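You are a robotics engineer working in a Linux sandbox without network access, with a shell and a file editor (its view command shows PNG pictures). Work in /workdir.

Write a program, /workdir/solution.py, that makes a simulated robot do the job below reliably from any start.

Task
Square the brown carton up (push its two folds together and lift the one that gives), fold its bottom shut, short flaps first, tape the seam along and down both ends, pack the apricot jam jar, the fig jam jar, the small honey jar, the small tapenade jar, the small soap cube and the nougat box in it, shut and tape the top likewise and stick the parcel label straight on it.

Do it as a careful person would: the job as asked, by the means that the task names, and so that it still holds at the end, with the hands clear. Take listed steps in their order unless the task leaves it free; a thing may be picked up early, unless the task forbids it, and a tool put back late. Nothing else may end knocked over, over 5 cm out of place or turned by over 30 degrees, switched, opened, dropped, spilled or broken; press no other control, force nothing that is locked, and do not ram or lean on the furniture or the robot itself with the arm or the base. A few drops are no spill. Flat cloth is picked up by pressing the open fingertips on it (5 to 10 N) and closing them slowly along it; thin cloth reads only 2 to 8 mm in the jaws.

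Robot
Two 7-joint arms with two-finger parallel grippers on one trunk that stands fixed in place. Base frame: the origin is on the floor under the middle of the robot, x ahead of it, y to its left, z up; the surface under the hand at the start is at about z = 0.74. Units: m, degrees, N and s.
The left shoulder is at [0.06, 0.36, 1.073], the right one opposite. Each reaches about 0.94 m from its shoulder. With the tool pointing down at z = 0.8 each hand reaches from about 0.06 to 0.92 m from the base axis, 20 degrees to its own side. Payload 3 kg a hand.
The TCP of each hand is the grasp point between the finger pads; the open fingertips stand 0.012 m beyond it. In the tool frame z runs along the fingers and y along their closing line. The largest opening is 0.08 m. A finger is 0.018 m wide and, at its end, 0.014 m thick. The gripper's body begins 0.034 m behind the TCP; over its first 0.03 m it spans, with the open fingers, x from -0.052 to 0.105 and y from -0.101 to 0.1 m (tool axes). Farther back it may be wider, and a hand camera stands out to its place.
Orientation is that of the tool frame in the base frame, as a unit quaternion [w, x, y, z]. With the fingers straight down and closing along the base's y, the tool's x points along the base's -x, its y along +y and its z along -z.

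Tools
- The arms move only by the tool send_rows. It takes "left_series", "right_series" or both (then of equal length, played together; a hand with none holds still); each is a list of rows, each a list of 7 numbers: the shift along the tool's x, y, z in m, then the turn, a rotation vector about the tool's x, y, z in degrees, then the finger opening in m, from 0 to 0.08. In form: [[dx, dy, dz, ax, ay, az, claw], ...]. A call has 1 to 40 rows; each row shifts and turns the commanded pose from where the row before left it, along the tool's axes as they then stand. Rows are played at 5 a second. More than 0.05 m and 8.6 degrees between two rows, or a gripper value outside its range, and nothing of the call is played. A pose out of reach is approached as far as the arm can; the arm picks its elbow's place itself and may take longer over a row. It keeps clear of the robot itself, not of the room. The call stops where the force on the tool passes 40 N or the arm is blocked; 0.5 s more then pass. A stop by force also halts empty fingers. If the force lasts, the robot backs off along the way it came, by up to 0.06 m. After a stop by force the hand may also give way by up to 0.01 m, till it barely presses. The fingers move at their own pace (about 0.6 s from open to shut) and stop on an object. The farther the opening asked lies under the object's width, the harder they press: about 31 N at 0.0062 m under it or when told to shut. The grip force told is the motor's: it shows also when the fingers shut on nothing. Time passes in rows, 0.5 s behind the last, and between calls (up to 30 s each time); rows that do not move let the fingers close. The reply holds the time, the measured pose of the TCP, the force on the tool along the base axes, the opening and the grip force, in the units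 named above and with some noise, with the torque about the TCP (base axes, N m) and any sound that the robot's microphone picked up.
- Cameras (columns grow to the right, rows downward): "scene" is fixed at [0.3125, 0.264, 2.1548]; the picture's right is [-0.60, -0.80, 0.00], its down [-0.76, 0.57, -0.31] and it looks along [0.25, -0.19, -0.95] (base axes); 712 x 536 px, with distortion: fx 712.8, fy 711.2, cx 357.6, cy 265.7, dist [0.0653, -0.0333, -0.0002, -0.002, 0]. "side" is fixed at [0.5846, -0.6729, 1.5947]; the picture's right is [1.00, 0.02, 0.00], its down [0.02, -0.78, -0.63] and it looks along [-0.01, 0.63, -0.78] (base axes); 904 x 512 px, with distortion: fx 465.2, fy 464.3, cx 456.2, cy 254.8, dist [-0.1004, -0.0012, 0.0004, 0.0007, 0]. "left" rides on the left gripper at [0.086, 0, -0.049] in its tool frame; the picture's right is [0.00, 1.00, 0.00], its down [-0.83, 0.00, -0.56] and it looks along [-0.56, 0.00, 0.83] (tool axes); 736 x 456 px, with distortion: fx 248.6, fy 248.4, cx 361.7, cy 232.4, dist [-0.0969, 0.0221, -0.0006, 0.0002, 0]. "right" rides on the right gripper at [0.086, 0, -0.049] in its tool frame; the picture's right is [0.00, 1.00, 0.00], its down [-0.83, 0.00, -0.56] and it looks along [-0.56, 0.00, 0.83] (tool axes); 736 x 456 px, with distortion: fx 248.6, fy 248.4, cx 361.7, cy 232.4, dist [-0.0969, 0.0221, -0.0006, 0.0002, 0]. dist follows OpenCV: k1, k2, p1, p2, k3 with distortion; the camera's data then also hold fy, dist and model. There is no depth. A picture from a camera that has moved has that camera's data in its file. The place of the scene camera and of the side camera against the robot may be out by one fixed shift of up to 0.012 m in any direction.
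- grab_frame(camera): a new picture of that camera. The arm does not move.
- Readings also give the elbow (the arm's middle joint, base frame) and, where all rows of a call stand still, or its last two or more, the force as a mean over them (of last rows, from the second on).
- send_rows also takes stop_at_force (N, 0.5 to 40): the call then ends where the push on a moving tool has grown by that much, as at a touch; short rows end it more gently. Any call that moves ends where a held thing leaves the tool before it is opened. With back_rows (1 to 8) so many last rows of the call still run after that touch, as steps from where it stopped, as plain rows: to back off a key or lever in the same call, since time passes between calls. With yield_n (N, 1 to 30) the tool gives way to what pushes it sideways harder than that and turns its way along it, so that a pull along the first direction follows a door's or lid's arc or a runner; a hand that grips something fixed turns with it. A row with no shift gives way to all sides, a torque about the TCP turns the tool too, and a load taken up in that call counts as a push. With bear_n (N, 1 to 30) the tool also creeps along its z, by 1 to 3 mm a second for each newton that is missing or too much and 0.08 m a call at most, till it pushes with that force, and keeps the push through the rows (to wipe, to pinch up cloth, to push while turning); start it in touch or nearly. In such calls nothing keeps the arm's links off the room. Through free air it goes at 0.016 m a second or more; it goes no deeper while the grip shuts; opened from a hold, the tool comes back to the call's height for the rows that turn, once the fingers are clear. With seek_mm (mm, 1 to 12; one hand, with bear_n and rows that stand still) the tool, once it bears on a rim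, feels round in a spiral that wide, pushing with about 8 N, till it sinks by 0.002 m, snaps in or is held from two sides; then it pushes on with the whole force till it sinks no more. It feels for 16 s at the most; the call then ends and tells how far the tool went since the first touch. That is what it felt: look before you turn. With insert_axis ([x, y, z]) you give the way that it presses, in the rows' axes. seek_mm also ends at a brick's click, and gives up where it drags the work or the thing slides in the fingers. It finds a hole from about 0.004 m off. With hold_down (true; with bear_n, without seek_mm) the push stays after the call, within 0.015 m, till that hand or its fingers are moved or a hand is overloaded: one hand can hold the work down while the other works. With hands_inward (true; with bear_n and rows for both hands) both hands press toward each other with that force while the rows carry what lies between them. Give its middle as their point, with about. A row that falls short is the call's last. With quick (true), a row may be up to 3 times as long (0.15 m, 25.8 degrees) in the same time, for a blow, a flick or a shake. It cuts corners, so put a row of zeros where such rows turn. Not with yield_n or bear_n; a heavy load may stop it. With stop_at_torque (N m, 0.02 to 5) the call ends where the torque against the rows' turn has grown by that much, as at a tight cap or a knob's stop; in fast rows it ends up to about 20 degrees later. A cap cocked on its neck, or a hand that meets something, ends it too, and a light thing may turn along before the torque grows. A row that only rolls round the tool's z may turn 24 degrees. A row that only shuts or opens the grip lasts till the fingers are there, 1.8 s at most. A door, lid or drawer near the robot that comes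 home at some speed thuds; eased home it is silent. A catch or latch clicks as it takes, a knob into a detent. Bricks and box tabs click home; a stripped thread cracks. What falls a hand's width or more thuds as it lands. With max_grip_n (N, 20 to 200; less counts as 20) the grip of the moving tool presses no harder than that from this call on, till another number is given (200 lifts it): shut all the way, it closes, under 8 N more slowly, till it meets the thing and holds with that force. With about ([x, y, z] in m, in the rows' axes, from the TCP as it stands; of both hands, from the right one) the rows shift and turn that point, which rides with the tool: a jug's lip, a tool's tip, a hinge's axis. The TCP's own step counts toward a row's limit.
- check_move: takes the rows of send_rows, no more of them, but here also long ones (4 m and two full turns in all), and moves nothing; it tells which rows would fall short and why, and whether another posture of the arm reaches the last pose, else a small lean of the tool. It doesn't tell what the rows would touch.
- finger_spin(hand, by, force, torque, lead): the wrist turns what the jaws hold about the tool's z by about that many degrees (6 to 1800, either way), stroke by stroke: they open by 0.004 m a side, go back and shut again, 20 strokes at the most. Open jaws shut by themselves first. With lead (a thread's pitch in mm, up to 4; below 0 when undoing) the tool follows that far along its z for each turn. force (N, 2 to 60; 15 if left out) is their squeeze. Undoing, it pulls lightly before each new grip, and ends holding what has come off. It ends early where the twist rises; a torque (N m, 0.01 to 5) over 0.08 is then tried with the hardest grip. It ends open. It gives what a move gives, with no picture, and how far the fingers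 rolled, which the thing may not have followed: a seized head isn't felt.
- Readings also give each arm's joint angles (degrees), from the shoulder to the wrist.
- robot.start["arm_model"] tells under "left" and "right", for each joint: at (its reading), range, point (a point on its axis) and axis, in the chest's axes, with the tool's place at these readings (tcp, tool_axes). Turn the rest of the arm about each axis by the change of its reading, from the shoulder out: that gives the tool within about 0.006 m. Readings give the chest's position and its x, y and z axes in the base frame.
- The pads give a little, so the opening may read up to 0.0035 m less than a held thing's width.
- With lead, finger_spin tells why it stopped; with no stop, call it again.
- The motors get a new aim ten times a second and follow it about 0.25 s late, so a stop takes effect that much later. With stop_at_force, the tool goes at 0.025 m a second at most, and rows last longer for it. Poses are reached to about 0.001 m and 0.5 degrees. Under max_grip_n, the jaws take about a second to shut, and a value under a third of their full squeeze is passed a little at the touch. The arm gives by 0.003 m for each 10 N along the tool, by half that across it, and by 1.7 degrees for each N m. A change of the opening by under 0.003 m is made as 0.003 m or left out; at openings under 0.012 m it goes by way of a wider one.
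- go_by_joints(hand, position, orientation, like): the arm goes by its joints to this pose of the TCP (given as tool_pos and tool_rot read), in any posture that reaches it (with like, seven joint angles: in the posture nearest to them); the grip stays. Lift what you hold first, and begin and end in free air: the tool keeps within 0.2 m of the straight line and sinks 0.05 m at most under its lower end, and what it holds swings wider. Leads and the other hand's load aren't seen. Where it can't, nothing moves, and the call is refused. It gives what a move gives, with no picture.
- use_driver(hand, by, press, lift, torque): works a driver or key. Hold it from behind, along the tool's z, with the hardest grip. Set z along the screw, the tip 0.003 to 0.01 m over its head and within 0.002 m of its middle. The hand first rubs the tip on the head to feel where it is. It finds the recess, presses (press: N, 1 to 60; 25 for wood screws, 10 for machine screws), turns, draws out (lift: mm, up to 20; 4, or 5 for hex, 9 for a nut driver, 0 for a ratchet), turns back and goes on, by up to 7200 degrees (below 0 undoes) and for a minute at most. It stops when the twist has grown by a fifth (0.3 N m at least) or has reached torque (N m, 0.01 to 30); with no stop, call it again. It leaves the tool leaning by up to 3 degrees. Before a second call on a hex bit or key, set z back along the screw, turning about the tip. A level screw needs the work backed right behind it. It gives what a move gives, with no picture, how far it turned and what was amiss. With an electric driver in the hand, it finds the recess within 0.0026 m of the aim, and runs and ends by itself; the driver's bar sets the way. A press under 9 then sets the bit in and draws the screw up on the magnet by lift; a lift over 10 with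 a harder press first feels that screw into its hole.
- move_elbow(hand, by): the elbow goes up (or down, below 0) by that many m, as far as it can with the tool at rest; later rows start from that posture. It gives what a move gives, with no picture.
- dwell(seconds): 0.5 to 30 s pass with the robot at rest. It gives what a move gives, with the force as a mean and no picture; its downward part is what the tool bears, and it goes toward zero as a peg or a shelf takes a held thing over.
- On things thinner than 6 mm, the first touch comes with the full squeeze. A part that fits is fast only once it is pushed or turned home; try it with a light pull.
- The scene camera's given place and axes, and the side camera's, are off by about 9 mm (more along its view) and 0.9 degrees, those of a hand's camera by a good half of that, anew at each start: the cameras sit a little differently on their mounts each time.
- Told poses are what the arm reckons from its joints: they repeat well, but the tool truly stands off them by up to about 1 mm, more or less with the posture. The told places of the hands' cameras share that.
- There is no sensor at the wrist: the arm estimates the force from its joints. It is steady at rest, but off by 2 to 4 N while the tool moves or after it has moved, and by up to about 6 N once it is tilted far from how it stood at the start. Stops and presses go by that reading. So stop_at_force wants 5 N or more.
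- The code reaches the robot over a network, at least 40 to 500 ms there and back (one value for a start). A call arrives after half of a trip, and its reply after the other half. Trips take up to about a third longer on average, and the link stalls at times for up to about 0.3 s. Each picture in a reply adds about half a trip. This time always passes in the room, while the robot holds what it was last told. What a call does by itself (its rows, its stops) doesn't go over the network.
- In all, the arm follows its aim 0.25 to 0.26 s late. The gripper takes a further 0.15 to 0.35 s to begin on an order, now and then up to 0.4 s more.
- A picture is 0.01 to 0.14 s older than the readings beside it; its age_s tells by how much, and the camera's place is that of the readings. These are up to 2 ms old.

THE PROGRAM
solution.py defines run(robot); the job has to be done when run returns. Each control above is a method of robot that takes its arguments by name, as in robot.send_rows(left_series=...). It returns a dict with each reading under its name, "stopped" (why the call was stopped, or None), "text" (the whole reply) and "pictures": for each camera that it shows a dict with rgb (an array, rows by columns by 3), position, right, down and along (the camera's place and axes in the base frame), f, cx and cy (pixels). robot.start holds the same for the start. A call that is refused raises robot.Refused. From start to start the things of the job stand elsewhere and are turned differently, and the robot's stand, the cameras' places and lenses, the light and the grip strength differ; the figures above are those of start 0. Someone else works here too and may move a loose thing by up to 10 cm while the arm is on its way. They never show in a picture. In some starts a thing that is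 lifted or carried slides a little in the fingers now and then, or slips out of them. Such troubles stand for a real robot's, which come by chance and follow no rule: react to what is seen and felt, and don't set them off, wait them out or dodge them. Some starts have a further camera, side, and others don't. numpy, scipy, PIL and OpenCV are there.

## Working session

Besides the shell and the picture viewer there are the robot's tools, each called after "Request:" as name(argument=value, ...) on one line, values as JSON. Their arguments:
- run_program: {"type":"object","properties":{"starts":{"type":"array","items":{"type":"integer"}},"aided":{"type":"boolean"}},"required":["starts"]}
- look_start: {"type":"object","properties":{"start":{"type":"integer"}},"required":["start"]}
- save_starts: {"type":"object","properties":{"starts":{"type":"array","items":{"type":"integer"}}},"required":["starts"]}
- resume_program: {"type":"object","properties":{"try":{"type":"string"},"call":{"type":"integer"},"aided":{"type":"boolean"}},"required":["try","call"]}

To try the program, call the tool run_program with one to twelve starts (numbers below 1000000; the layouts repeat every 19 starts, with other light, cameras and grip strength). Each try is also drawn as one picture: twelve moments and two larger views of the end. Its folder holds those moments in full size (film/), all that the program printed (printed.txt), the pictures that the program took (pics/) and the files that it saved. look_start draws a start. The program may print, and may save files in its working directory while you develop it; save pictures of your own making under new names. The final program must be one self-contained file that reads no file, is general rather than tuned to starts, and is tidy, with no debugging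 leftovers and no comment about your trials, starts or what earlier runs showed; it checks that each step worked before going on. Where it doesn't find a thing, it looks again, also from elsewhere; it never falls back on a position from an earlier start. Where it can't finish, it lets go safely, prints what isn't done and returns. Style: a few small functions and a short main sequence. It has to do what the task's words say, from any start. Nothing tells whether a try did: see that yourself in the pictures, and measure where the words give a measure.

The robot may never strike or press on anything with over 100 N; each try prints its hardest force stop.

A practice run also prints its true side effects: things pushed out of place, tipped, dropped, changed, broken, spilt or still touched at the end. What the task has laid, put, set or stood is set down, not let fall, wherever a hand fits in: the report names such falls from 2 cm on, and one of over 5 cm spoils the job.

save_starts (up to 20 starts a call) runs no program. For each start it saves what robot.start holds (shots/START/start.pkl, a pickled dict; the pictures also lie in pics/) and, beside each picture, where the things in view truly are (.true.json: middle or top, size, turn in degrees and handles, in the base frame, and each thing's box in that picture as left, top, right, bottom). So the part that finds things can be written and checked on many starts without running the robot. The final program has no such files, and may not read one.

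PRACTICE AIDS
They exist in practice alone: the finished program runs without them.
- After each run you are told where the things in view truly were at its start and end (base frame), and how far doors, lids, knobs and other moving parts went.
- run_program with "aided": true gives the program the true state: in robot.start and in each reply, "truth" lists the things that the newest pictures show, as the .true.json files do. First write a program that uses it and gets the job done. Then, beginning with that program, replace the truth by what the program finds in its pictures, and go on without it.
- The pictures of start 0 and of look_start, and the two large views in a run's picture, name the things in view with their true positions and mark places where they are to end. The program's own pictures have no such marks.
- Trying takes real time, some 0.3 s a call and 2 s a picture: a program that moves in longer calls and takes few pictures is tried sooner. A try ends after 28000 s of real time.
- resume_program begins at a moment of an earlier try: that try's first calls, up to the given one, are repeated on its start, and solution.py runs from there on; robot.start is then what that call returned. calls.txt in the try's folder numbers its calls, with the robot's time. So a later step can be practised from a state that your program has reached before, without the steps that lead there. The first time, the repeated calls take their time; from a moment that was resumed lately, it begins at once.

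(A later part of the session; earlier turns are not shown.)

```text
truly, at the start (base frame, m): brown carton middle [0.562, -0.103, 0.741], turned -71.0 degrees; apricot jam jar middle [0.667, 0.182, 0.774], turned 12.0 degrees; brown carton inside top [0.523, -0.117, 0.813], turned -71.0 degrees; fig jam jar middle [0.747, 0.199, 0.774], turned 12.0 degrees; small honey jar middle [0.649, 0.265, 0.774], turned 12.0 degrees; small tapenade jar middle [0.729, 0.282, 0.774], turned 12.0 degrees; small soap cube middle [0.685, 0.099, 0.767], turned 12.0 degrees; nougat box middle [0.765, 0.116, 0.765], turned 12.0 degrees; parcel label middle [0.653, -0.568, 0.815], turned -73.0 degrees; brown carton front bottom flap middle [0.484, -0.13, 0.741], turned to 0.0 degrees (shut 90.0, open 0.0); brown carton back wall middle [0.608, -0.235, 0.75], turned to 178.0 degrees (shut 90.0, open 0.0); brown carton back bottom flap middle [0.53, -0.262, 0.75], turned to 0.0 degrees (shut 90.0, open 0.0); brown carton left bottom flap middle [0.477, -0.101, 0.747], turned to 0.0 degrees (shut 90.0, open 0.0); brown carton left wall middle [0.552, -0.075, 0.747], turned to 2.0 degrees (shut 90.0, open 0.0); brown carton right bottom flap middle [0.543, -0.29, 0.744], turned to -0.0 degrees (shut 90.0, open 0.0); brown carton front top flap middle [0.641, -0.076, 0.741], turned to 0.0 degrees (shut 90.0, open 0.0)
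truly, at the end (base frame, m): brown carton middle [0.731, -0.008, 0.856], turned 162.0 degrees; apricot jam jar middle [0.667, 0.182, 0.774], turned 12.0 degrees; brown carton inside top [0.709, -0.075, 0.899], turned 162.0 degrees; fig jam jar middle [0.747, 0.2, 0.774], turned 12.0 degrees; small honey jar middle [0.649, 0.266, 0.774], turned 12.0 degrees; small tapenade jar middle [0.729, 0.283, 0.774], turned 12.0 degrees; small soap cube middle [0.685, 0.099, 0.767], turned 12.0 degrees; nougat box middle [0.765, 0.116, 0.765], turned 12.0 degrees; parcel label middle [0.653, -0.568, 0.815], turned -73.0 degrees; brown carton front bottom flap middle [0.723, -0.033, 0.926], turned to 51.1 degrees (shut 90.0, open 0.0); brown carton left bottom flap middle [0.772, -0.095, 0.903], turned to 86.9 degrees (shut 90.0, open 0.0); brown carton back bottom flap middle [0.696, -0.117, 0.928], turned to 49.8 degrees (shut 90.0, open 0.0); brown carton right bottom flap middle [0.646, -0.055, 0.903], turned to 87.0 degrees (shut 90.0, open 0.0); brown carton left wall middle [0.806, -0.107, 0.857], turned to 90.0 degrees (shut 90.0, open 0.0); green tape gun middle [0.515, -0.028, 0.895], turned 14.0 degrees; brown carton back wall middle [0.688, -0.144, 0.858], turned to 90.0 degrees (shut 90.0, open 0.0)
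truly, parts that move: brown carton front bottom flap turns from 90 (shut) to 0 (open) degrees: 0 at the start, -56.1 to 90.4 on the way, 51.1 at the end; brown carton back wall turns from 90 (shut) to 0 (open) degrees: 178 at the start, 45.6 to 178 on the way, 90 at the end; brown carton back bottom flap turns from 90 (shut) to 0 (open) degrees: 0 at the start, -23.8 to 90.3 on the way, 49.8 at the end; brown carton left bottom flap turns from 90 (shut) to 0 (open) degrees: 0 at the start, 0 to 102.6 on the way, 86.9 at the end; brown carton left wall turns from 90 (shut) to 0 (open) degrees: 2 at the start, 2 to 134.4 on the way, 90 at the end; brown carton right bottom flap turns from 90 (shut) to 0 (open) degrees: -0 at the start, -0 to 102.7 on the way, 87 at the end; brown carton front top flap turns from 90 (shut) to 0 (open) degrees: 0 at the start, 0 to 0.3 on the way, 0.3 at the end; brown carton back top flap turns from 90 (shut) to 0 (open) degrees: 0 at the start, -1.3 to 1.6 on the way, 0.7 at the end

start 64: the program ran to its end; ended at 561 s after 168 calls; force stops 1, the hardest at 40 N; side effects: none; picture: runs/062_start64/film.png
truly, at the start (base frame, m): brown carton middle [0.631, 0.037, 0.741], turned -103.0 degrees; apricot jam jar middle [0.714, 0.342, 0.774], turned -22.0 degrees; brown carton inside top [0.59, 0.046, 0.813], turned -103.0 degrees; fig jam jar middle [0.79, 0.311, 0.774], turned -22.0 degrees; small honey jar middle [0.746, 0.421, 0.774], turned -22.0 degrees; small tapenade jar middle [0.822, 0.39, 0.774], turned -22.0 degrees; small soap cube middle [0.682, 0.263, 0.767], turned -22.0 degrees; nougat box middle [0.758, 0.233, 0.765], turned -22.0 degrees; parcel label middle [0.714, -0.51,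 0.815], turned -90.0 degrees; brown carton back wall middle [0.599, -0.1, 0.75], turned to 178.0 degrees (shut 90.0, open 0.0); brown carton back bottom flap middle [0.518, -0.081, 0.75], turned to 0.0 degrees (shut 90.0, open 0.0); brown carton back top flap middle [0.679, -0.118, 0.75], turned to 0.0 degrees (shut 90.0, open 0.0); brown carton left bottom flap middle [0.56, 0.084, 0.747], turned to 0.0 degrees (shut 90.0, open 0.0); green tape gun middle [0.659, -0.355, 0.769], turned 0.0 degrees; goods tray middle [0.752, 0.327, 0.748], turned -22.0 degrees; brown carton front bottom flap middle [0.55, 0.056, 0.741], turned to 0.0 degrees (shut 90.0, open 0.0)
truly, at the end (base frame, m): brown carton middle [0.612, 0.125, 0.856], turned -172.0 degrees; apricot jam jar middle [0.714, 0.342, 0.774], turned -22.0 degrees; brown carton inside top [0.622, 0.055, 0.899], turned -172.0 degrees; fig jam jar middle [0.79, 0.311, 0.774], turned -22.0 degrees; small honey jar middle [0.746, 0.421, 0.774], turned -22.0 degrees; small tapenade jar middle [0.822, 0.39, 0.774], turned -22.0 degrees; small soap cube middle [0.682, 0.263, 0.767], turned -22.0 degrees; nougat box middle [0.758, 0.233, 0.765], turned -22.0 degrees; parcel label middle [0.714, -0.51, 0.815], turned -90.0 degrees; brown carton back bottom flap middle [0.624, 0.011, 0.927], turned to 52.6 degrees (shut 90.0, open 0.0); brown carton right bottom flap middle [0.555, 0.044, 0.902], turned to 88.5 degrees (shut 90.0, open 0.0); brown carton back wall middle [0.628, -0.017, 0.858], turned to 92.0 degrees (shut 90.0, open 0.0); brown carton front bottom flap middle [0.616, 0.098, 0.926], turned to 52.4 degrees (shut 90.0, open 0.0); brown carton left bottom flap middle [0.685, 0.065, 0.902], turned to 88.5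 degrees (shut 90.0, open 0.0); brown carton right wall middle [0.52, 0.039, 0.857], turned to 88.0 degrees (shut 90.0, open 0.0); brown carton left wall middle [0.721, 0.068, 0.857], turned to 88.0 degrees (shut 90.0, open 0.0)
truly, parts that move: brown carton back wall turns from 90 (shut) to 0 (open) degrees: 178 at the start, 45.8 to 178 on the way, 92 at the end; brown carton back bottom flap turns from 90 (shut) to 0 (open) degrees: 0 at the start, -24.2 to 90.3 on the way, 52.6 at the end; brown carton back top flap turns from 90 (shut) to 0 (open) degrees: 0 at the start, -1.3 to 1.4 on the way, 0.3 at the end; brown carton left bottom flap turns from 90 (shut) to 0 (open) degrees: 0 at the start, 0 to 102.6 on the way, 88.5 at the end; brown carton front bottom flap turns from 90 (shut) to 0 (open) degrees: 0 at the start, -57 to 90.2 on the way, 52.4 at the end; brown carton left wall turns from 90 (shut) to 0 (open) degrees: 2 at the start, 2 to 134.2 on the way, 88 at the end; brown carton right bottom flap turns from 90 (shut) to 0 (open) degrees: -0 at the start, -0 to 103 on the way, 88.5 at the end; brown carton right wall turns from 90 (shut) to 0 (open) degrees: 2 at the start, 2 to 92.2 on the way, 88 at the end

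start 65: the program ran to its end; ended at 310 s after 127 calls; force stops 2, the hardest at 41 N; side effects: none; picture: runs/062_start65/film.png
truly, at the start (base frame, m): apricot jam jar middle [0.632, 0.468, 0.774], turned -106.0 degrees; brown carton inside top [0.646, 0.152, 0.813], turned -126.0 degrees; fig jam jar middle [0.61, 0.389, 0.774], turned -106.0 degrees; small honey jar middle [0.714, 0.445, 0.774], turned -106.0 degrees; small tapenade jar middle [0.692, 0.366, 0.774], turned -106.0 degrees; small soap cube middle [0.55, 0.491, 0.767], turned -106.0 degrees; nougat box middle [0.528, 0.412, 0.765], turned -106.0 degrees; parcel label middle [0.689, -0.404, 0.815], turned -97.0 degrees; brown carton right bottom flap middle [0.516, 0.036, 0.744], turned to -0.0 degrees (shut 90.0, open 0.0); brown carton right wall middle [0.581, -0.011, 0.744], turned to 2.0 degrees (shut 90.0, open 0.0); brown carton back bottom flap middle [0.531, 0.062, 0.75], turned to 0.0 degrees (shut 90.0, open 0.0); brown carton back wall middle [0.598, 0.014, 0.75], turned to 178.0 degrees (shut 90.0, open 0.0); brown carton right top flap middle [0.645, -0.057, 0.744], turned to -0.0 degrees (shut 90.0, open 0.0); brown carton back top flap middle [0.665, -0.035, 0.75], turned to 0.0 degrees (shut 90.0, open 0.0); green tape gun middle [0.635, -0.243, 0.769], turned 4.0 degrees; brown carton front bottom flap middle [0.613, 0.176, 0.741], turned to 0.0 degrees (shut 90.0, open 0.0)
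truly, at the end (base frame, m): brown carton middle [0.629, 0.155, 0.856], turned -176.0 degrees; apricot jam jar middle [0.632, 0.468, 0.774], turned -106.0 degrees; brown carton inside top [0.633, 0.084, 0.899], turned -176.0 degrees; fig jam jar middle [0.61, 0.389, 0.774], turned -106.0 degrees; small honey jar middle [0.714, 0.445, 0.774], turned -106.0 degrees; small tapenade jar middle [0.692, 0.366, 0.774], turned -106.0 degrees; small soap cube middle [0.55, 0.491, 0.767], turned -106.0 degrees; nougat box middle [0.528, 0.412, 0.765], turned -106.0 degrees; parcel label middle [0.689, -0.404, 0.815], turned -97.0 degrees; brown carton front bottom flap middle [0.628, 0.171, 0.935], turned to -25.9 degrees (shut 90.0, open 0.0); brown carton back bottom flap middle [0.637, 0.017, 0.941], turned to 5.9 degrees (shut 90.0, open 0.0); brown carton right bottom flap middle [0.563, 0.08, 0.917], turned to 63.9 degrees (shut 90.0, open 0.0); brown carton left bottom flap middle [0.704, 0.089, 0.919], turned to 59.9 degrees (shut 90.0, open 0.0); brown carton back wall middle [0.637, 0.012, 0.858], turned to 90.3 degrees (shut 90.0, open 0.0)
truly, parts that move: brown carton right bottom flap turns from 90 (shut) to 0 (open) degrees: -0 at the start, -0 to 102.7 on the way, 63.9 at the end; brown carton right wall turns from 90 (shut) to 0 (open) degrees: 2 at the start, 2 to 134.1 on the way, 89.7 at the end; brown carton back bottom flap turns from 90 (shut) to 0 (open) degrees: 0 at the start, -23 to 21.6 on the way, 5.9 at the end; brown carton back wall turns from 90 (shut) to 0 (open) degrees: 178 at the start, 45.9 to 178 on the way, 90.3 at the end; brown carton right top flap turns from 90 (shut) to 0 (open) degrees: -0 at the start, -0 to -0 on the way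, 0 at the end; brown carton back top flap turns from 90 (shut) to 0 (open) degrees: 0 at the start, -1.4 to 1.4 on the way, 0.6 at the end; brown carton front bottom flap turns from 90 (shut) to 0 (open) degrees: 0 at the start, -56.2 to 0.1 on the way, -25.9 at the end; brown carton left bottom flap turns from 90 (shut) to 0 (open) degrees: 0 at the start, 0 to 102.6 on the way, 59.9 at the end

start 66: the program ran to its end; ended at 506 s after 144 calls; force stops 1, the hardest at 41 N; side effects: none; picture: runs/062_start66/film.png
truly, at the start (base frame, m): brown carton middle [0.587, 0.035, 0.741], turned -69.0 degrees; apricot jam jar middle [0.591, 0.318, 0.774], turned 69.0 degrees; brown carton inside top [0.547, 0.02, 0.813], turned -69.0 degrees; fig jam jar middle [0.62, 0.395, 0.774], turned 69.0 degrees; small honey jar middle [0.512, 0.348, 0.774], turned 69.0 degrees; small tapenade jar middle [0.541, 0.425, 0.774], turned 69.0 degrees; small soap cube middle [0.671, 0.288, 0.767], turned 69.0 degrees; nougat box middle [0.7, 0.365, 0.765], turned 69.0 degrees; parcel label middle [0.612, -0.463, 0.815], turned -83.0 degrees; brown carton back bottom flap middle [0.559, -0.125, 0.75], turned to 0.0 degrees (shut 90.0, open 0.0); brown carton back wall middle [0.636, -0.096, 0.75], turned to 178.0 degrees (shut 90.0, open 0.0); brown carton front bottom flap middle [0.509, 0.005, 0.741], turned to 0.0 degrees (shut 90.0, open 0.0); brown carton left bottom flap middle [0.502, 0.035, 0.747], turned to 0.0 degrees (shut 90.0, open 0.0); brown carton left wall middle [0.576, 0.063, 0.747], turned to 2.0 degrees (shut 90.0, open 0.0); brown carton back top flap middle [0.714, -0.067, 0.75], turned to 0.0 degrees (shut 90.0, open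 0.0); green tape gun middle [0.597, -0.309, 0.769], turned 0.0 degrees
truly, at the end (base frame, m): brown carton middle [0.524, 0.091, 0.856], turned 167.0 degrees; apricot jam jar middle [0.591, 0.318, 0.774], turned 69.0 degrees; brown carton inside top [0.507, 0.022, 0.899], turned 167.0 degrees; fig jam jar middle [0.62, 0.395, 0.774], turned 69.0 degrees; small honey jar middle [0.512, 0.348, 0.774], turned 69.0 degrees; small tapenade jar middle [0.541, 0.425, 0.774], turned 69.0 degrees; small soap cube middle [0.671, 0.288, 0.767], turned 69.0 degrees; nougat box middle [0.7, 0.365, 0.765], turned 69.0 degrees; parcel label middle [0.612, -0.463, 0.815], turned -83.0 degrees; brown carton back bottom flap middle [0.497, -0.02, 0.927], turned to 51.4 degrees (shut 90.0, open 0.0); brown carton left bottom flap middle [0.572, 0.006, 0.903], turned to 86.9 degrees (shut 90.0, open 0.0); brown carton front bottom flap middle [0.517, 0.065, 0.926], turned to 51.5 degrees (shut 90.0, open 0.0); brown carton left wall middle [0.606, -0.003, 0.857], turned to 89.9 degrees (shut 90.0, open 0.0); brown carton back wall middle [0.491, -0.049, 0.858], turned to 90.1 degrees (shut 90.0, open 0.0); brown carton right bottom flap middle [0.443, 0.037, 0.903], turned to 86.9 degrees (shut 90.0, open 0.0); brown carton left top flap middle [0.605, -0.004, 0.777], turned to 1.3 degrees (shut 90.0, open 0.0)
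truly, parts that move: brown carton back bottom flap turns from 90 (shut) to 0 (open) degrees: 0 at the start, -25 to 90.3 on the way, 51.4 at the end; brown carton back wall turns from 90 (shut) to 0 (open) degrees: 178 at the start, 45.5 to 178 on the way, 90.1 at the end; brown carton front bottom flap turns from 90 (shut) to 0 (open) degrees: 0 at the start, -56.9 to 90.3 on the way, 51.5 at the end; brown carton left bottom flap turns from 90 (shut) to 0 (open) degrees: 0 at the start, 0 to 102.6 on the way, 86.9 at the end; brown carton left wall turns from 90 (shut) to 0 (open) degrees: 2 at the start, 2 to 134.5 on the way, 89.9 at the end; brown carton back top flap turns from 90 (shut) to 0 (open) degrees: 0 at the start, -1.4 to 1.8 on the way, -0.1 at the end; brown carton left top flap turns from 90 (shut) to 0 (open) degrees: 0 at the start, 0 to 1.3 on the way, 1.3 at the end; brown carton right bottom flap turns from 90 (shut) to 0 (open) degrees: -0 at the start, -0 to 103 on the way, 86.9 at the end

start 67: the program ran to its end; ended at 494 s after 178 calls; force stops 0; side effects: pc carton on the floor; picture: runs/062_start67/film.png
truly, at the start (base frame, m): brown carton middle [0.607, 0.088, 0.741], turned -99.0 degrees; apricot jam jar middle [0.74, 0.41, 0.774], turned -137.0 degrees; brown carton inside top [0.566, 0.094, 0.813], turned -99.0 degrees; fig jam jar middle [0.68, 0.355, 0.774], turned -137.0 degrees; small honey jar middle [0.798, 0.348, 0.774], turned -137.0 degrees; small tapenade jar middle [0.737, 0.292, 0.774], turned -137.0 degrees; small soap cube middle [0.683, 0.473, 0.767], turned -137.0 degrees; nougat box middle [0.622, 0.417, 0.765], turned -137.0 degrees; parcel label middle [0.636, -0.415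, 0.815], turned -82.0 degrees; brown carton back top flap middle [0.667, -0.064, 0.75], turned to 0.0 degrees (shut 90.0, open 0.0); brown carton back wall middle [0.585, -0.051, 0.75], turned to 178.0 degrees (shut 90.0, open 0.0); brown carton right wall middle [0.58, -0.081, 0.744], turned to 2.0 degrees (shut 90.0, open 0.0); brown carton front top flap middle [0.689, 0.074, 0.741], turned to 0.0 degrees (shut 90.0, open 0.0); green tape gun middle [0.609, -0.227, 0.769], turned -9.0 degrees; brown carton left top flap middle [0.69, 0.105, 0.747], turned to 0.0 degrees (shut 90.0, open 0.0); brown carton back bottom flap middle [0.503, -0.038, 0.75], turned to 0.0 degrees (shut 90.0, open 0.0)
truly, at the end (base frame, m): apricot jam jar middle [0.74, 0.41, 0.774], turned -137.0 degrees; brown carton inside top [0.371, 0.102, 0.103], turned -119.0 degrees; fig jam jar middle [0.68, 0.355, 0.774], turned -137.0 degrees; small honey jar middle [0.798, 0.348, 0.774], turned -137.0 degrees; small tapenade jar middle [0.737, 0.292, 0.774], turned -137.0 degrees; small soap cube middle [0.683, 0.473, 0.767], turned -137.0 degrees; nougat box middle [0.622, 0.417, 0.765], turned -137.0 degrees; parcel label middle [0.636, -0.415, 0.815], turned -82.0 degrees
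truly, parts that move: brown carton back top flap turns from 90 (shut) to 0 (open) degrees: 0 at the start, -1.1 to 1.5 on the way, 0.3 at the end; brown carton back wall turns from 90 (shut) to 0 (open) degrees: 178 at the start, 44.9 to 178 on the way, 92.8 at the end; brown carton right wall turns from 90 (shut) to 0 (open) degrees: 2 at the start, 2 to 135.1 on the way, 87.2 at the end; brown carton front top flap turns from 90 (shut) to 0 (open) degrees: 0 at the start, 0 to 0.2 on the way, 0.2 at the end; brown carton left top flap turns from 90 (shut) to 0 (open) degrees: 0 at the start, 0 to 0 on the way, -0 at the end; brown carton back bottom flap turns from 90 (shut) to 0 (open) degrees: 0 at the start, -22.3 to 90 on the way, 90 at the end; brown carton left bottom flap turns from 90 (shut) to 0 (open) degrees: 0 at the start, 0 to 102.8 on the way, 89.3 at the end; brown carton front bottom flap turns from 90 (shut) to 0 (open) degrees: 0 at the start, -55.5 to 90.3 on the way, 53.2 at the end

start 68: the program ran to its end; ended at 359 s after 131 calls; force stops 2, the hardest at 41 N; side effects: none; picture: runs/062_start68/film.png
truly, at the start (base frame, m): brown carton middle [0.611, 0.073, 0.741], turned -16.0 degrees; apricot jam jar middle [0.775, 0.374, 0.774], turned -108.0 degrees; brown carton inside top [0.599, 0.033, 0.813], turned -16.0 degrees; fig jam jar middle [0.75, 0.296, 0.774], turned -108.0 degrees; small honey jar middle [0.856, 0.348, 0.774], turned -108.0 degrees; small tapenade jar middle [0.831, 0.27, 0.774], turned -108.0 degrees; small soap cube middle [0.694, 0.4, 0.767], turned -108.0 degrees; nougat box middle [0.669, 0.321, 0.765], turned -108.0 degrees; parcel label middle [0.674, -0.517, 0.815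], turned -78.0 degrees; green tape gun middle [0.648, -0.298, 0.769], turned 0.0 degrees; brown carton front bottom flap middle [0.588, -0.006, 0.741], turned to 0.0 degrees (shut 90.0, open 0.0); brown carton back bottom flap middle [0.723, -0.045, 0.75], turned to 0.0 degrees (shut 90.0, open 0.0); brown carton left bottom flap middle [0.56, 0.005, 0.747], turned to 0.0 degrees (shut 90.0, open 0.0); brown carton right bottom flap middle [0.753, -0.05, 0.744], turned to -0.0 degrees (shut 90.0, open 0.0); brown carton left wall middle [0.582, 0.082, 0.747], turned to 2.0 degrees (shut 90.0, open 0.0); brown carton back wall middle [0.746, 0.035, 0.75], turned to 178.0 degrees (shut 90.0, open 0.0)
truly, at the end (base frame, m): brown carton middle [0.627, 0.146, 0.858], turned -176.0 degrees; apricot jam jar middle [0.775, 0.374, 0.774], turned -108.0 degrees; brown carton inside top [0.631, 0.074, 0.9], turned -176.0 degrees; fig jam jar middle [0.75, 0.296, 0.774], turned -108.0 degrees; small honey jar middle [0.856, 0.348, 0.774], turned -108.0 degrees; small tapenade jar middle [0.831, 0.27, 0.774], turned -108.0 degrees; small soap cube middle [0.694, 0.4, 0.767], turned -108.0 degrees; nougat box middle [0.669, 0.321, 0.765], turned -108.0 degrees; parcel label middle [0.674, -0.517, 0.815], turned -78.0 degrees; brown carton front bottom flap middle [0.625, 0.162, 0.937], turned to -26.8 degrees (shut 90.0, open 0.0); brown carton back bottom flap middle [0.635, 0.006, 0.941], turned to 5.4 degrees (shut 90.0, open 0.0); brown carton right bottom flap middle [0.56, 0.07, 0.919], turned to 61.0 degrees (shut 90.0, open 0.0); brown carton left bottom flap middle [0.702, 0.079, 0.921], turned to 57.1 degrees (shut 90.0, open 0.0)
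truly, parts that move: brown carton front bottom flap turns from 90 (shut) to 0 (open) degrees: 0 at the start, -57.4 to 0.1 on the way, -26.8 at the end; brown carton back bottom flap turns from 90 (shut) to 0 (open) degrees: 0 at the start, -24.6 to 20.5 on the way, 5.4 at the end; brown carton left bottom flap turns from 90 (shut) to 0 (open) degrees: 0 at the start, 0 to 102.7 on the way, 57.1 at the end; brown carton right bottom flap turns from 90 (shut) to 0 (open) degrees: -0 at the start, -0 to 102.8 on the way, 61 at the end; brown carton left wall turns from 90 (shut) to 0 (open) degrees: 2 at the start, 2 to 134.7 on the way, 89.7 at the end; brown carton back wall turns from 90 (shut) to 0 (open) degrees: 178 at the start, 45.3 to 178 on the way, 90.3 at the end; brown carton left top flap turns from 90 (shut) to 0 (open) degrees: 0 at the start, 0 to 0 on the way, 0 at the end; brown carton front top flap turns from 90 (shut) to 0 (open) degrees: 0 at the start, 0 to 0.2 on the way, 0.2 at the end
```

```bash
cd /workdir; ./L 062_start57 "fold_long|bend_pair|swing" 230 | sed -n '/== 2/,$p' | cut -c1-230 | head -50
```

```text
== 2 fold the bottom t=104.0
 > 57 see_carton 601,-18,90 (0,0,0,0) | th 86 in 601,-11,900 y-90 [.48,.22] 2s
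#58 bend_pair |l 602,118,960 e 1,0,1 F 1,-4,0 |r 601,-152,959 e 0,0,0 F -2,-2,-1 | th 86 in 601,-11,900 y-90
#59 bend_pair |l 602,54,906 e 1,-0,6 F 1,-4,16 |r 602,-88,906 e 1,2,6 F 0,-2,14 | th 89 LB:103 RB:103 in 602,-17,900 y-89
#60 bend_pair |l 602,70,1027 e 0,0,0 F 4,-4,0 |r 601,-103,1027 e 1,1,-0 F -2,-3,-2 | th 89 LB:54 RB:54 in 601,-17,900 y-89
 > 63 see_carton 601,-19,90 (53,53,0,0) | th 89 LB:54 RB:54 in 601,-17,900 y-89 [.54,.45,.49,.5] 3s
#65 swing_round |r 672,-17,951 e -1,1,1 F -1,1,-1 | th 89 LB:54 RB:54 in 601,-17,900 y-89
#67 swing_round |r 611,-90,951 e 1,1,1 F 0,1,2 w 2.6 | th 87 LB:54 RB:54 in 617,-19,900 y-180
#68 swing_round |r 610,-90,950 e 0,2,-0 F 0,1,2 | th 87 LB:54 RB:54 in 617,-18,900 y-180
#69 swing_round |r 610,-90,1030 e 0,2,0 F 0,1,-1 | th 87 LB:54 RB:54 in 617,-18,900 y-180
 > 72 see_carton 612,-16,-3 (53,53,0,0) | th 87 LB:54 RB:54 in 617,-18,900 y-180 [.48,.2] 2s
#73 bend_pair |l 616,33,972 e 1,7,-1 F 2,13,-1 |r 612,-61,972 e 1,-2,-1 F 0,-13,-1 | th 87 LB:54 RB:54 in 617,-18,900 y-180
#74 bend_pair |l 618,98,952 e 0,-0,1 F 1,-5,2 |r 608,-98,970 e 0,5,0 F 1,6,1 | th 87 BB:-22 FB:-57 LB:54 RB:54 in 613,-15,900 y178
#75 bend_pair |l 616,35,1052 e 1,0,-1 F 2,2,-1 |r 610,-65,1052 e -0,2,-1 F 0,2,-2 | th 87 BB:-8 FB:-26 LB:54 RB:54 in 613,-16,900 y177
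 > 79 see_carton 609,-15,-5 (53,53,-27,0) | th 87 BB:-8 FB:-26 LB:54 RB:54 in 613,-16,900 y177 [.5,.47] 2s
== 3 shut and tape the bottom t=195.3
#80 fold_long_flaps |l 610,-3,1021 e 0,-1,0 F 2,-1,-2 |r 628,-146,944 e 1,1,-0 F 0,-3,-0 | th 87 BB:-8 FB:-26 LB:54 RB:54 in 613,-16,900 y177
#81 fold_long_flaps |l 611,-2,918 e 1,-0,2 F 3,1,4 | th 87 BB:-8 FB:-26 LB:90 RB:90 in 611,-16,900 y178
#82 fold_long_flaps |r 636,-66,940 e 1,1,3 F -1,-8,8 | th 87 BB:19 FB:-26 LB:90 RB:90 in 612,10,900 y180
 > flap force 7.9 -.8
#83 fold_long_flaps |l 614,35,1020 e -0,-0,-0 F 1,-1,-4 | th 88 BB:3 FB:-26 LB:54 RB:63 in 609,25,900 y180
#84 fold_long_flaps |l 582,135,964 e 6,11,20 F 0,1,4 | th 90 BB:5 FB:-38 LB:54 RB:60 in 611,9,904 y180 STOP stopped in row 27 (left hand): the force on the tool passed its limit at 40 N (the reading
Trouble: stopped in row 27 (left hand): the force on the tool passed its limit at 40 N (the readings are from after the stop); the commanded pose is now the measured one
 > 91 see_carton 611,15,-1 (53,53,-27,0) | th 90 BB:4 FB:-26 LB:54 RB:54 in 612,16,900 y179 [.53,.41] 2s
#92 fold_long_flaps |l 611,26,1019 e -0,-2,-2 F 2,-0,-2 |r 638,-116,945 e -0,-1,1 F -1,-1,-0 | th 90 BB:4 FB:-26 LB:54 RB:54 in 612,16,900 y179
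#93 fold_long_flaps |l 610,25,916 e -1,-3,-0 F 3,-0,3 | th 89 BB:4 FB:-26 LB:91 RB:91 in 614,16,900 y179
#94 fold_long_flaps |r 640,-38,939 e 0,-4,2 F -1,-8,3 | th 87 BB:20 FB:-26 LB:93 RB:92 in 617,36,900 y-177
 > flap force 2.7 -.3
#95 fold_long_flaps |l 612,64,1017 e -0,-2,-3 F 3,-1,-1 | th 89 BB:6 FB:-26 LB:57 RB:66 in 609,51,900 y-178
#96 fold_long_flaps |l 575,164,960 e 7,12,15 F -0,3,4 | th 89 BB:6 FB:-45 LB:57 RB:66 in 614,35,900 y-178 STOP stopped in row 27 (left hand): the force on the tool passed its limit at 43 N (the reading
Trouble: stopped in row 27 (left hand): the force on the tool passed its limit at 43 N (the readings are from after the stop); the commanded pose is now the measured one
 > 103 see_carton 612,39,2 (53,53,-27,0) | th 89 BB:6 FB:-26 LB:57 RB:66 in 614,40,900 y-178 [.47,.42] 2s
#104 fold_long_flaps |l 612,50,1020 e 0,-2,-1 F 2,0,-0 |r 646,-91,944 e -0,-1,0 F -0,-2,-1 | th 89 BB:6 FB:-26 LB:57 RB:66 in 614,40,900 y-178
#105 fold_long_flaps |l 611,50,917 e -1,-1,1 F 1,1,3 | th 88 BB:6 FB:-26 LB:90 RB:90 in 626,41,899 y-179
#106 fold_long_flaps |r 646,-12,939 e 2,-3,2 F 0,-8,4 | th 87 BB:21 FB:-26 LB:90 RB:91 in 627,61,900 y-172
 > flap force 4.5 -1.0
#107 fold_long_flaps |l 611,88,1019 e 0,-1,-1 F 2,-1,-2 | th 90 BB:6 FB:-26 LB:62 RB:65 in 621,74,900 y-175
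#108 fold_long_flaps |l 568,185,960 e 6,13,16 F 1,2,3 | th 90 BB:6 FB:-43 LB:62 RB:65 in 627,59,900 y-175 STOP stopped in row 27 (left hand): the force on the tool passed its limit at 42 N (the reading
Trouble: stopped in row 27 (left hand): the force on the tool passed its limit at 42 N (the readings are from after the stop); the commanded pose is now the measured one
 > 115 see_carton 629,64,6 (53,53,-27,0) | th 90 BB:6 FB:-26 LB:62 RB:65 in 630,65,899 y-174 [.45,.44] 2s
FAILED the long flaps do not get shut
Stopped,as the long flaps do not get shut. Not done: shut and tape the bottom; turn the carton over; pack the apricot jam jar; pack the fig jam jar; pack the small honey jar; pack the small tapenade jar; pack the small soap cube; 
```

```bash
cd /workdir; ./L 062_start58 "fold_long|roll|run_tape|let_go" 200 | sed -n '/== 3/,$p' | head -62
```

```text
== 3 shut and tape the bottom t=226.9
#98 fold_long_flaps |l 613,-18,1022 e 1,-0,1 F 2,0,-1 |r 634,-162,944 e -0,0,0 F -2,-2,1 | th 88 BB:-9 BT:2 FB:-27 LB:54 RB:54 in 615,-30,900 y178
#99 fold_long_flaps |l 613,-18,918 e 1,-1,1 F 2,0,4 | th 88 BB:-9 FB:-27 LB:90 RB:90 in 611,-29,900 y178
#100 fold_long_flaps |r 640,-82,938 e 1,-2,0 F -2,-5,2 | th 87 BB:13 FB:-27 LB:90 RB:90 in 613,-2,900 y-179
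 > flap force 1.6 .8
Trouble: the long flap is not under the fingers
#101 let_go |l 614,-17,918 e 0,0,-0 F 1,3,4 | th 87 BB:13 FB:-27 LB:90 RB:90 in 613,-2,900 y-179
#102 let_go |l 614,-3,1044 e -0,-0,-1 F 3,-1,-0 | th 88 BB:3 FB:-27 LB:54 RB:57 in 609,8,900 y180
#103 let_go |r 639,-80,937 e -0,0,0 F -2,-1,0 | th 88 BB:3 FB:-27 LB:54 RB:57 in 609,8,900 y180
#104 let_go |r 637,-117,1040 e 0,0,-1 F -1,-1,-1 | th 88 BB:3 FB:-27 LB:54 RB:57 in 609,8,900 y180
 > 107 see_carton 606,9,-1 (53,53,-27,0) | th 88 BB:3 FB:-27 LB:54 RB:57 in 609,8,900 y180 [.5,.4] 2s
#108 fold_long_flaps |l 606,22,1020 e -1,0,-1 F 2,1,0 |r 632,-122,944 e -1,0,0 F -2,-2,2 | th 88 BB:3 FB:-27 LB:54 RB:57 in 609,8,900 y180
#109 fold_long_flaps |l 605,21,917 e -2,-0,0 F 2,-1,4 | th 88 BB:2 FB:-27 LB:92 RB:92 in 619,8,900 y179
#110 fold_long_flaps |r 636,-42,941 e 1,-2,4 F -1,-6,7 | th 87 BB:22 FB:-27 LB:92 RB:92 in 621,31,900 y-174
 > flap force 7.0 1.1
#111 fold_long_flaps |l 607,59,1018 e -1,0,-2 F 2,1,0 | th 90 BB:6 FB:-27 LB:57 RB:65 in 616,45,900 y-177
#112 fold_long_flaps |l 569,154,962 e 4,9,18 F 0,3,5 | th 90 BB:6 FB:-32 LB:57 RB:65 in 621,30,906 y-177 STOP stopped in row 27 (left hand): the force on the tool passed its limit at 40 N (the reading
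Trouble: stopped in row 27 (left hand): the force on the tool passed its limit at 40 N (the readings are from after the stop); the commanded pose is now the measured one
#113 let_go |l 569,155,962 e 0,0,-0 F -1,4,6 | th 90 BB:6 FB:-32 LB:57 RB:65 in 623,30,905 y-178
#114 let_go |l 569,174,1085 e 1,-1,-2 F 1,0,-2 | th 90 BB:6 FB:-27 LB:57 RB:65 in 623,38,899 y-179
#115 let_go |r 638,-49,939 e -0,0,0 F -2,-1,-2 | th 90 BB:6 FB:-27 LB:57 RB:65 in 623,38,899 y-179
#116 let_go |r 636,-87,1043 e -2,0,0 F -2,-1,-1 | th 90 BB:6 FB:-27 LB:57 RB:65 in 623,38,899 y-179
 > 119 see_carton 622,37,1 (53,53,-27,0) | th 90 BB:6 FB:-27 LB:57 RB:65 in 623,38,899 y-179 [.49,.44] 2s
#120 fold_long_flaps |l 621,49,1019 e 0,-1,-2 F 2,-1,-1 |r 653,-92,944 e -1,0,-0 F -3,-2,0 | th 90 BB:6 FB:-27 LB:57 RB:65 in 623,38,899 y-179
#121 fold_long_flaps |l 620,49,915 e -1,-1,-1 F 0,2,5 | th 88 BB:6 FB:-27 LB:92 RB:93 in 634,39,899 y-179
#122 fold_long_flaps |r 653,-10,941 e 0,1,4 F -2,-2,10 | th 87 BB:52 FB:-27 LB:92 RB:92 in 636,42,899 y-178
 > flap force 9.9 -.4
#123 fold_long_flaps |l 621,87,1018 e 0,-1,-2 F 1,1,-1 | th 87 BB:52 FB:-27 LB:85 RB:89 in 636,42,899 y-178
#124 fold_long_flaps |l 574,171,942 e 0,-0,-2 F 1,0,2 | th 87 BB:53 FB:-27 LB:85 RB:89 in 636,42,899 y-178
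#125 fold_long_flaps |l 576,75,940 e -0,-1,2 F 0,-1,8 | th 89 BB:54 FB:62 LB:88 RB:88 in 632,42,900 y-178
#126 fold_long_flaps |l 576,72,922 e 0,-1,1 F 3,0,5 |r 652,-4,922 e -1,1,3 F -3,-2,8 | th 89 BB:86 FB:89 LB:90 RB:90 in 632,43,900 y-178
#127 fold_long_flaps |l 583,42,921 e -0,-2,4 F 3,0,10 | th 91 BB:90 FB:90 LB:90 RB:90 in 628,41,899 y-178
#128 fold_long_flaps |r 654,-111,1026 e -1,1,-0 F -2,-0,-0 | th 91 BB:90 FB:90 LB:90 RB:90 in 628,41,899 y-178
 > 130 see_carton 628,41,2 (90,90,90,90) | th 90 BB:90 FB:90 LB:90 RB:90 in 628,41,899 y-178 [.49] 1s
 > 132 find tape gun 665,-317,2 n0 true 665,-318,769 y1 t0 [.91] 4s
#137 roll |r 825,49,1033 e -1,-0,-1 F -2,0,-5 w 22.0 | th 90 BB:90 FB:90 LB:90 RB:90 in 628,41,899 y-178
#138 roll |r 820,49,1033 e 0,-0,-1 F -3,-0,-5 w 22.0 | th 90 BB:90 FB:90 LB:90 RB:90 in 628,41,899 y-178
#139 roll |r 809,48,1033 e -0,-0,-1 F -3,0,-4 w 22.0 | th 90 BB:90 FB:90 LB:90 RB:90 in 628,41,899 y-178
#140 roll |r 805,48,1034 e 1,-0,-0 F 2,1,-5 w 22.0 | th 90 BB:90 FB:90 LB:90 RB:90 in 628,41,899 y-178
#141 roll |r 803,48,1033 e 1,-0,-1 F 3,1,-6 w 22.0 | th 90 BB:90 FB:90 LB:90 RB:90 in 627,40,899 y-178
#142 roll |r 802,48,1033 e 1,-0,-0 F 3,0,-6 w 22.0 | th 90 BB:90 FB:90 LB:90 RB:90 in 627,40,899 y-178
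#143 roll |r 801,48,1033 e 1,-0,-1 F 3,-0,-6 w 22.1 | th 90 BB:90 FB:90 LB:90 RB:90 in 627,40,899 y-178
#144 roll |r 800,48,1034 e 1,-0,-0 F 4,-1,-5 w 22.1 | th 90 BB:90 FB:90 LB:90 RB:90 in 627,40,899 y-178
#145 roll |r 799,48,1034 e 2,-0,-0 F 4,-1,-5 w 22.1 | th 90 BB:90 FB:90 LB:90 RB:90 in 627,40,899 y-178
#146 roll |r 798,48,1083 e 1,-0,-1 F 1,-0,-6 w 22.3 | th 90 BB:90 FB:90 LB:90 RB:90 in 627,40,899 y-178 NOTE ['rip']
#147 roll |r 792,48,1100 e -1,0,-0 F -2,-0,-5 w 22.0 | th 90 BB:90 FB:90 LB:90 RB:90 in 627,40,899 y-178
#148 roll |r 782,48,1098 e -0,0,1 F -1,0,3 w 22.0 | th 90 BB:90 FB:90 LB:90 RB:90 in 627,40,899 y-178 NOTE ['rip']
#149 roll |r 714,45,1103 e -1,0,1 F 0,0,4 w 22.0 | th 90 BB:90 FB:90 LB:90 RB:90 in 627,40,899 y-178 NOTE ['rip,rip']
#150 run_tape |l 606,98,920 e -0,-1,2 F -0,0,11 | th 90 BB:90 FB:90 LB:90 RB:90 in 627,39,899 y-178
#151 roll |r 420,34,1062 e 21,2,9 F -2,-1,1 w 22.0 | th 90 BB:90 FB:90 LB:90 RB:90 in 627,39,899 y-178 NOTE ['rip,rip,rip,rip,rip']
#152 roll |r 399,33,1051 e -0,1,-1 F -2,0,0 w 22.0 | th 90 BB:90 FB:90 LB:90 RB:90 in 627,39,899 y-178 NOTE ['rip']
#153 roll |r 322,31,971 e -0,2,-2 F -3,-0,-3 w 22.0 | th 90 BB:90 FB:90 LB:90 RB:90 in 627,39,899 y-178
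#154 roll |r 327,31,971 e -1,1,-2 F -4,-0,-5 w 22.0 | th 90 BB:90 FB:90 LB:90 RB:90 in 627,39,899 y-178
#155 run_tape |l 753,53,897 e 0,-2,-3 F 1,2,2 w .0 | th 90 BB:90 FB:90 LB:90 in 627,40,899 y-178
#156 run_tape |l 743,52,898 e -1,-2,-3 F 3,-0,0 w .0 | th 90 BB:90 FB:90 LB:90 in 626,40,899 y-178
#157 roll |r 335,31,970 e -0,1,-2 F -4,0,-6 w 22.0 | th 90 BB:90 FB:90 LB:90 in 627,40,899 y-178
#158 roll |r 336,32,970 e -1,2,-2 F -8,-1,-5 w 22.0 | th 90 BB:90 FB:90 LB:90 in 628,40,899 y-178 NOTE ['rip']
#159 roll |r 337,32,971 e -2,2,-2 F -8,-0,-5 w 22.0 | th 90 BB:90 FB:90 LB:90 in 628,40,899 y-178
#160 roll |r 338,32,971 e -2,2,-2 F -10,-0,-4 w 22.0 | th 90 BB:90 FB:90 LB:90 in 629,41,899 y-178
#161 roll |r 338,32,971 e -3,2,-2 F -11,-0,-4 w 22.0 | th 90 BB:90 FB:90 LB:90 in 629,41,899 y-178
#162 roll |r 339,32,924 e -3,2,-3 F -11,-1,-2 w 22.0 | th 90 BB:90 FB:90 LB:90 in 630,41,900 y-178 NOTE ['rip']
#163 roll |r 433,36,1025 e -2,2,-1 F -10,0,-2 w 22.3 | th 90 BB:90 FB:90 LB:90 in 628,41,899 y-178 NOTE ['snap']
```

```bash
cd /workdir; ls runs | grep -E "05[6-9]"; for d in runs/059_*; do echo $d; ./L $(basename $d) "fold_long" 170 | grep -a -A4 -E "== (3|12)" | grep -a "^#" | cut -c1-170 | sed -n '2,4p;6,8p'; done; diff <(grep -A32 "def fold_long_flaps" src_059/c_box.py) <(grep -A32 "def fold_long_flaps" src/c_box.py); grep -n "bend_long" src_059/d_job.py
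```

```text
056_start15
056_start6
057_start6
058_start38
058_start39
058_start41
058_start46
058_start50
058_start52
058_start54
058_start56
059_start38
059_start39
059_start41
059_start44
059_start46
059_start47
059_start50
059_start52
059_start54
059_start56
runs/059_start38
#87 fold_long_flaps |l 613,-2,918 e 1,-1,2 F 1,2,3 | th 87 BB:-26 FB:-26 LB:90 RB:90 in 602,-15,900 y179
#88 fold_long_flaps |r 639,-61,941 e 1,3,4 F 0,-2,10 | th 90 BB:53 FB:-26 LB:90 RB:90 in 599,-8,900 y176
#89 fold_long_flaps |l 615,36,1020 e 0,-0,1 F 2,1,-1 | th 90 BB:53 FB:-26 LB:87 RB:87 in 599,-8,900 y176
runs/059_start39
#97 fold_long_flaps |l 612,-15,918 e 1,-0,2 F 0,1,3 | th 88 BB:-27 FB:-26 LB:90 RB:90 in 614,-27,900 y178
#98 fold_long_flaps |r 638,-76,940 e 0,2,3 F -0,-1,9 | th 88 BB:59 FB:-26 LB:90 RB:90 in 614,-27,900 y178
#99 fold_long_flaps |l 614,23,1020 e 0,0,-0 F 1,1,-0 | th 88 BB:60 FB:-26 LB:87 RB:88 in 614,-27,900 y178
runs/059_start41
#88 fold_long_flaps |l 608,-32,918 e 1,0,2 F 1,-0,2 | th 87 BB:-26 FB:-26 LB:90 RB:90 in 609,-46,900 y178
#89 fold_long_flaps |r 633,-91,940 e -1,4,3 F -2,-1,10 | th 87 BB:60 FB:-26 LB:90 RB:90 in 609,-44,900 y178
#90 fold_long_flaps |l 610,6,1020 e 0,0,0 F 0,-0,-0 | th 87 BB:60 FB:-26 LB:86 RB:89 in 609,-45,900 y178
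#282 fold_long_flaps |l 569,-40,849 e 1,-0,1 F 0,1,4 | th 89 BB:90 BT:-23 FB:90 FT:-28 LT:90 RT:90 in 569,-53,747 y0
#283 fold_long_flaps |r 599,-100,870 e -0,2,2 F -2,-1,8 | th 89 BT:61 FB:90 FT:-28 LT:90 RT:90 in 569,-53,747 y0
#284 fold_long_flaps |l 568,-2,952 e -0,1,1 F -0,-0,0 | th 89 BB:90 BT:61 FT:-28 LT:87 RT:88 in 569,-53,747 y0
runs/059_start44
#88 fold_long_flaps |l 610,-65,918 e -1,0,1 F 0,0,5 | th 87 BB:-26 FB:-26 LB:90 RB:90 in 625,-79,900 y176
#89 fold_long_flaps |r 637,-126,941 e 0,2,4 F -0,-0,10 | th 87 BB:54 FB:-26 LB:90 RB:90 in 627,-75,900 y177
#90 fold_long_flaps |l 614,-27,1020 e -0,0,0 F 1,1,-1 | th 87 BB:54 FB:-26 LB:85 RB:89 in 627,-75,900 y177
runs/059_start46
#96 fold_long_flaps |l 612,7,918 e 0,0,1 F -3,-0,4 | th 88 BB:-26 FB:-26 LB:90 RB:91 in 613,-5,900 y178
#97 fold_long_flaps |r 640,-52,940 e 1,4,3 F 4,-1,7 | th 88 BB:58 FB:-26 LB:91 RB:91 in 613,-5,900 y178
#98 fold_long_flaps |l 614,45,1020 e 0,0,-0 F -1,-1,-3 | th 88 BB:59 FB:-26 LB:86 RB:89 in 613,-5,900 y178
runs/059_start47
#86 fold_long_flaps |l 612,-5,918 e 1,-0,2 F -0,-0,2 | th 88 BB:-27 FB:-27 LB:89 RB:90 in 614,-17,900 y178
#87 fold_long_flaps |r 639,-65,939 e 0,3,2 F -1,-1,10 | th 87 BB:56 FB:-27 LB:89 RB:89 in 615,-13,900 y179
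#88 fold_long_flaps |l 614,33,1021 e -0,0,1 F -1,-0,-0 | th 87 BB:56 FB:-27 LB:86 RB:89 in 615,-13,900 y179
#322 fold_long_flaps |l 570,-8,850 e -1,1,2 F 2,1,2 | th 90 BT:-24 FB:90 FT:-29 LT:89 RT:89 in 572,-22,747 y0
#323 fold_long_flaps |r 601,-69,870 e 0,2,1 F 3,2,8 | th 90 BT:60 FB:90 FT:-29 LT:89 RT:89 in 572,-22,747 y0
#324 fold_long_flaps |l 570,29,953 e -1,2,1 F 2,-2,-1 | th 90 BB:90 BT:60 FT:-29 LT:88 RT:88 in 572,-22,747 y0
runs/059_start50
#88 fold_long_flaps |l 609,-20,917 e 0,-0,1 F 0,-1,4 | th 87 BB:-26 FB:-26 LB:91 RB:90 in 599,-31,900 y179
#89 fold_long_flaps |r 635,-80,941 e 0,3,4 F 0,-3,8 | th 90 BB:51 FB:-26 LB:90 RB:90 in 596,-23,900 y176
#90 fold_long_flaps |l 611,17,1019 e 0,-1,-0 F -1,-0,-1 | th 90 BB:50 FB:-26 LB:87 RB:87 in 596,-23,900 y176
#284 fold_long_flaps |l 569,-27,850 e -2,1,2 F 0,2,5 | th 90 BT:-23 FB:90 FT:-30 LT:89 RT:89 in 571,-41,747 y0
#285 fold_long_flaps |r 601,-87,870 e 0,2,1 F -2,-3,3 | th 90 BT:60 FB:90 FT:-30 LT:89 RT:89 in 571,-41,747 y0
#286 fold_long_flaps |l 569,12,952 e -2,2,1 F -0,1,0 | th 90 BB:90 BT:60 FT:-30 LT:88 RT:87 in 571,-41,747 y0
runs/059_start52
#90 fold_long_flaps |l 612,62,918 e -0,0,1 F -1,0,4 | th 88 BB:-27 FB:-27 LB:90 RB:90 in 612,49,900 y177
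#91 fold_long_flaps |r 638,2,939 e 0,3,2 F -1,0,8 | th 88 BB:60 FB:-27 LB:90 RB:90 in 612,50,900 y177
#92 fold_long_flaps |l 614,100,1019 e -0,0,-0 F -1,-1,1 | th 88 BB:60 FB:-27 LB:86 RB:89 in 612,50,900 y177
runs/059_start54
#85 fold_long_flaps |l 614,-5,918 e 2,-1,1 F 1,0,5 | th 89 BB:-26 FB:-26 LB:90 RB:90 in 603,-17,900 y178
#86 fold_long_flaps |r 639,-67,937 e -0,-0,-0 F -1,-2,1 | th 92 BB:20 FB:-26 LB:90 RB:90 in 599,9,900 y178
#87 fold_long_flaps |l 616,33,1020 e 1,-1,0 F 0,0,0 | th 89 BB:4 FB:-26 LB:54 RB:54 in 601,21,900 y-180
runs/059_start56
#97 fold_long_flaps |l 612,-66,918 e 0,-0,1 F 0,2,2 | th 88 BB:-27 FB:-26 LB:90 RB:90 in 615,-78,900 y178
#98 fold_long_flaps |r 637,-125,940 e -1,3,2 F -1,0,8 | th 88 BB:58 FB:-26 LB:90 RB:90 in 615,-78,900 y178
#99 fold_long_flaps |l 614,-28,1020 e 0,-0,-0 F 1,0,-2 | th 88 BB:59 FB:-26 LB:86 RB:89 in 615,-78,900 y178
#291 fold_long_flaps |l 572,-64,851 e 1,2,3 F 2,1,4 | th 89 BT:-24 FB:90 FT:-31 LT:88 RT:88 in 572,-79,747 y-1
#292 fold_long_flaps |r 601,-126,870 e 0,1,1 F -1,0,5 | th 89 BT:59 FB:90 FT:-31 LT:88 RT:88 in 572,-79,747 y-1
#293 fold_long_flaps |l 572,-26,954 e 1,2,2 F 1,1,-1 | th 89 BB:90 BT:58 FT:-31 LT:87 RT:88 in 572,-79,747 y-1
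18c18,20
<     arms.move({'left': [hold(0.05), hold(-0.0045)]}, 0.008)
---
>     if box.form not in (AJAR, SHUT):
>         arms.move({'left': [hold(0.05), hold(-0.0045)]}, 0.008)
>     unloaded = arms.reading['right_force'][2]
19a22,24
>     note('flap force', arms.reading['right_force'][2], unloaded)  #D
>     if box.form not in (AJAR, SHUT) and arms.reading['right_force'][2] < unloaded + 2.5:
>         raise Failed('the long flap is not under the fingers')
21c26
<     arms.move({'left': [(box.at(-0.04, 0.16, 0.15), down()), (box.at(-0.04, 0.15, 0.13), left(0)[1]), left(-30, 0.015)]})
---
>     arms.move({'left': [(box.at(-0.04, 0.16, 0.15), down()), (box.at(-0.04, 0.16, 0.13), left(0)[1]), left(-30, 0.025)]})
28,31d32
< def leave_seam(arms, box):
<     arms.move({'left': [(box.at(0, 0.1, 0.06),), (box.at(-0.05, 0.22, 0.2), lean(Y, 0, -1))]})
< 
< 
33d33
< 
132:        self.bend((53, 53, -27, -27), bend_long, -58, (5, 5))
137:        self.bend((0, 0, -76, -65), bend_long, (-148, -125), (0, 5))
155:        self.bend((57, 57, -27, -27), bend_long, 0, (35, 35))
```

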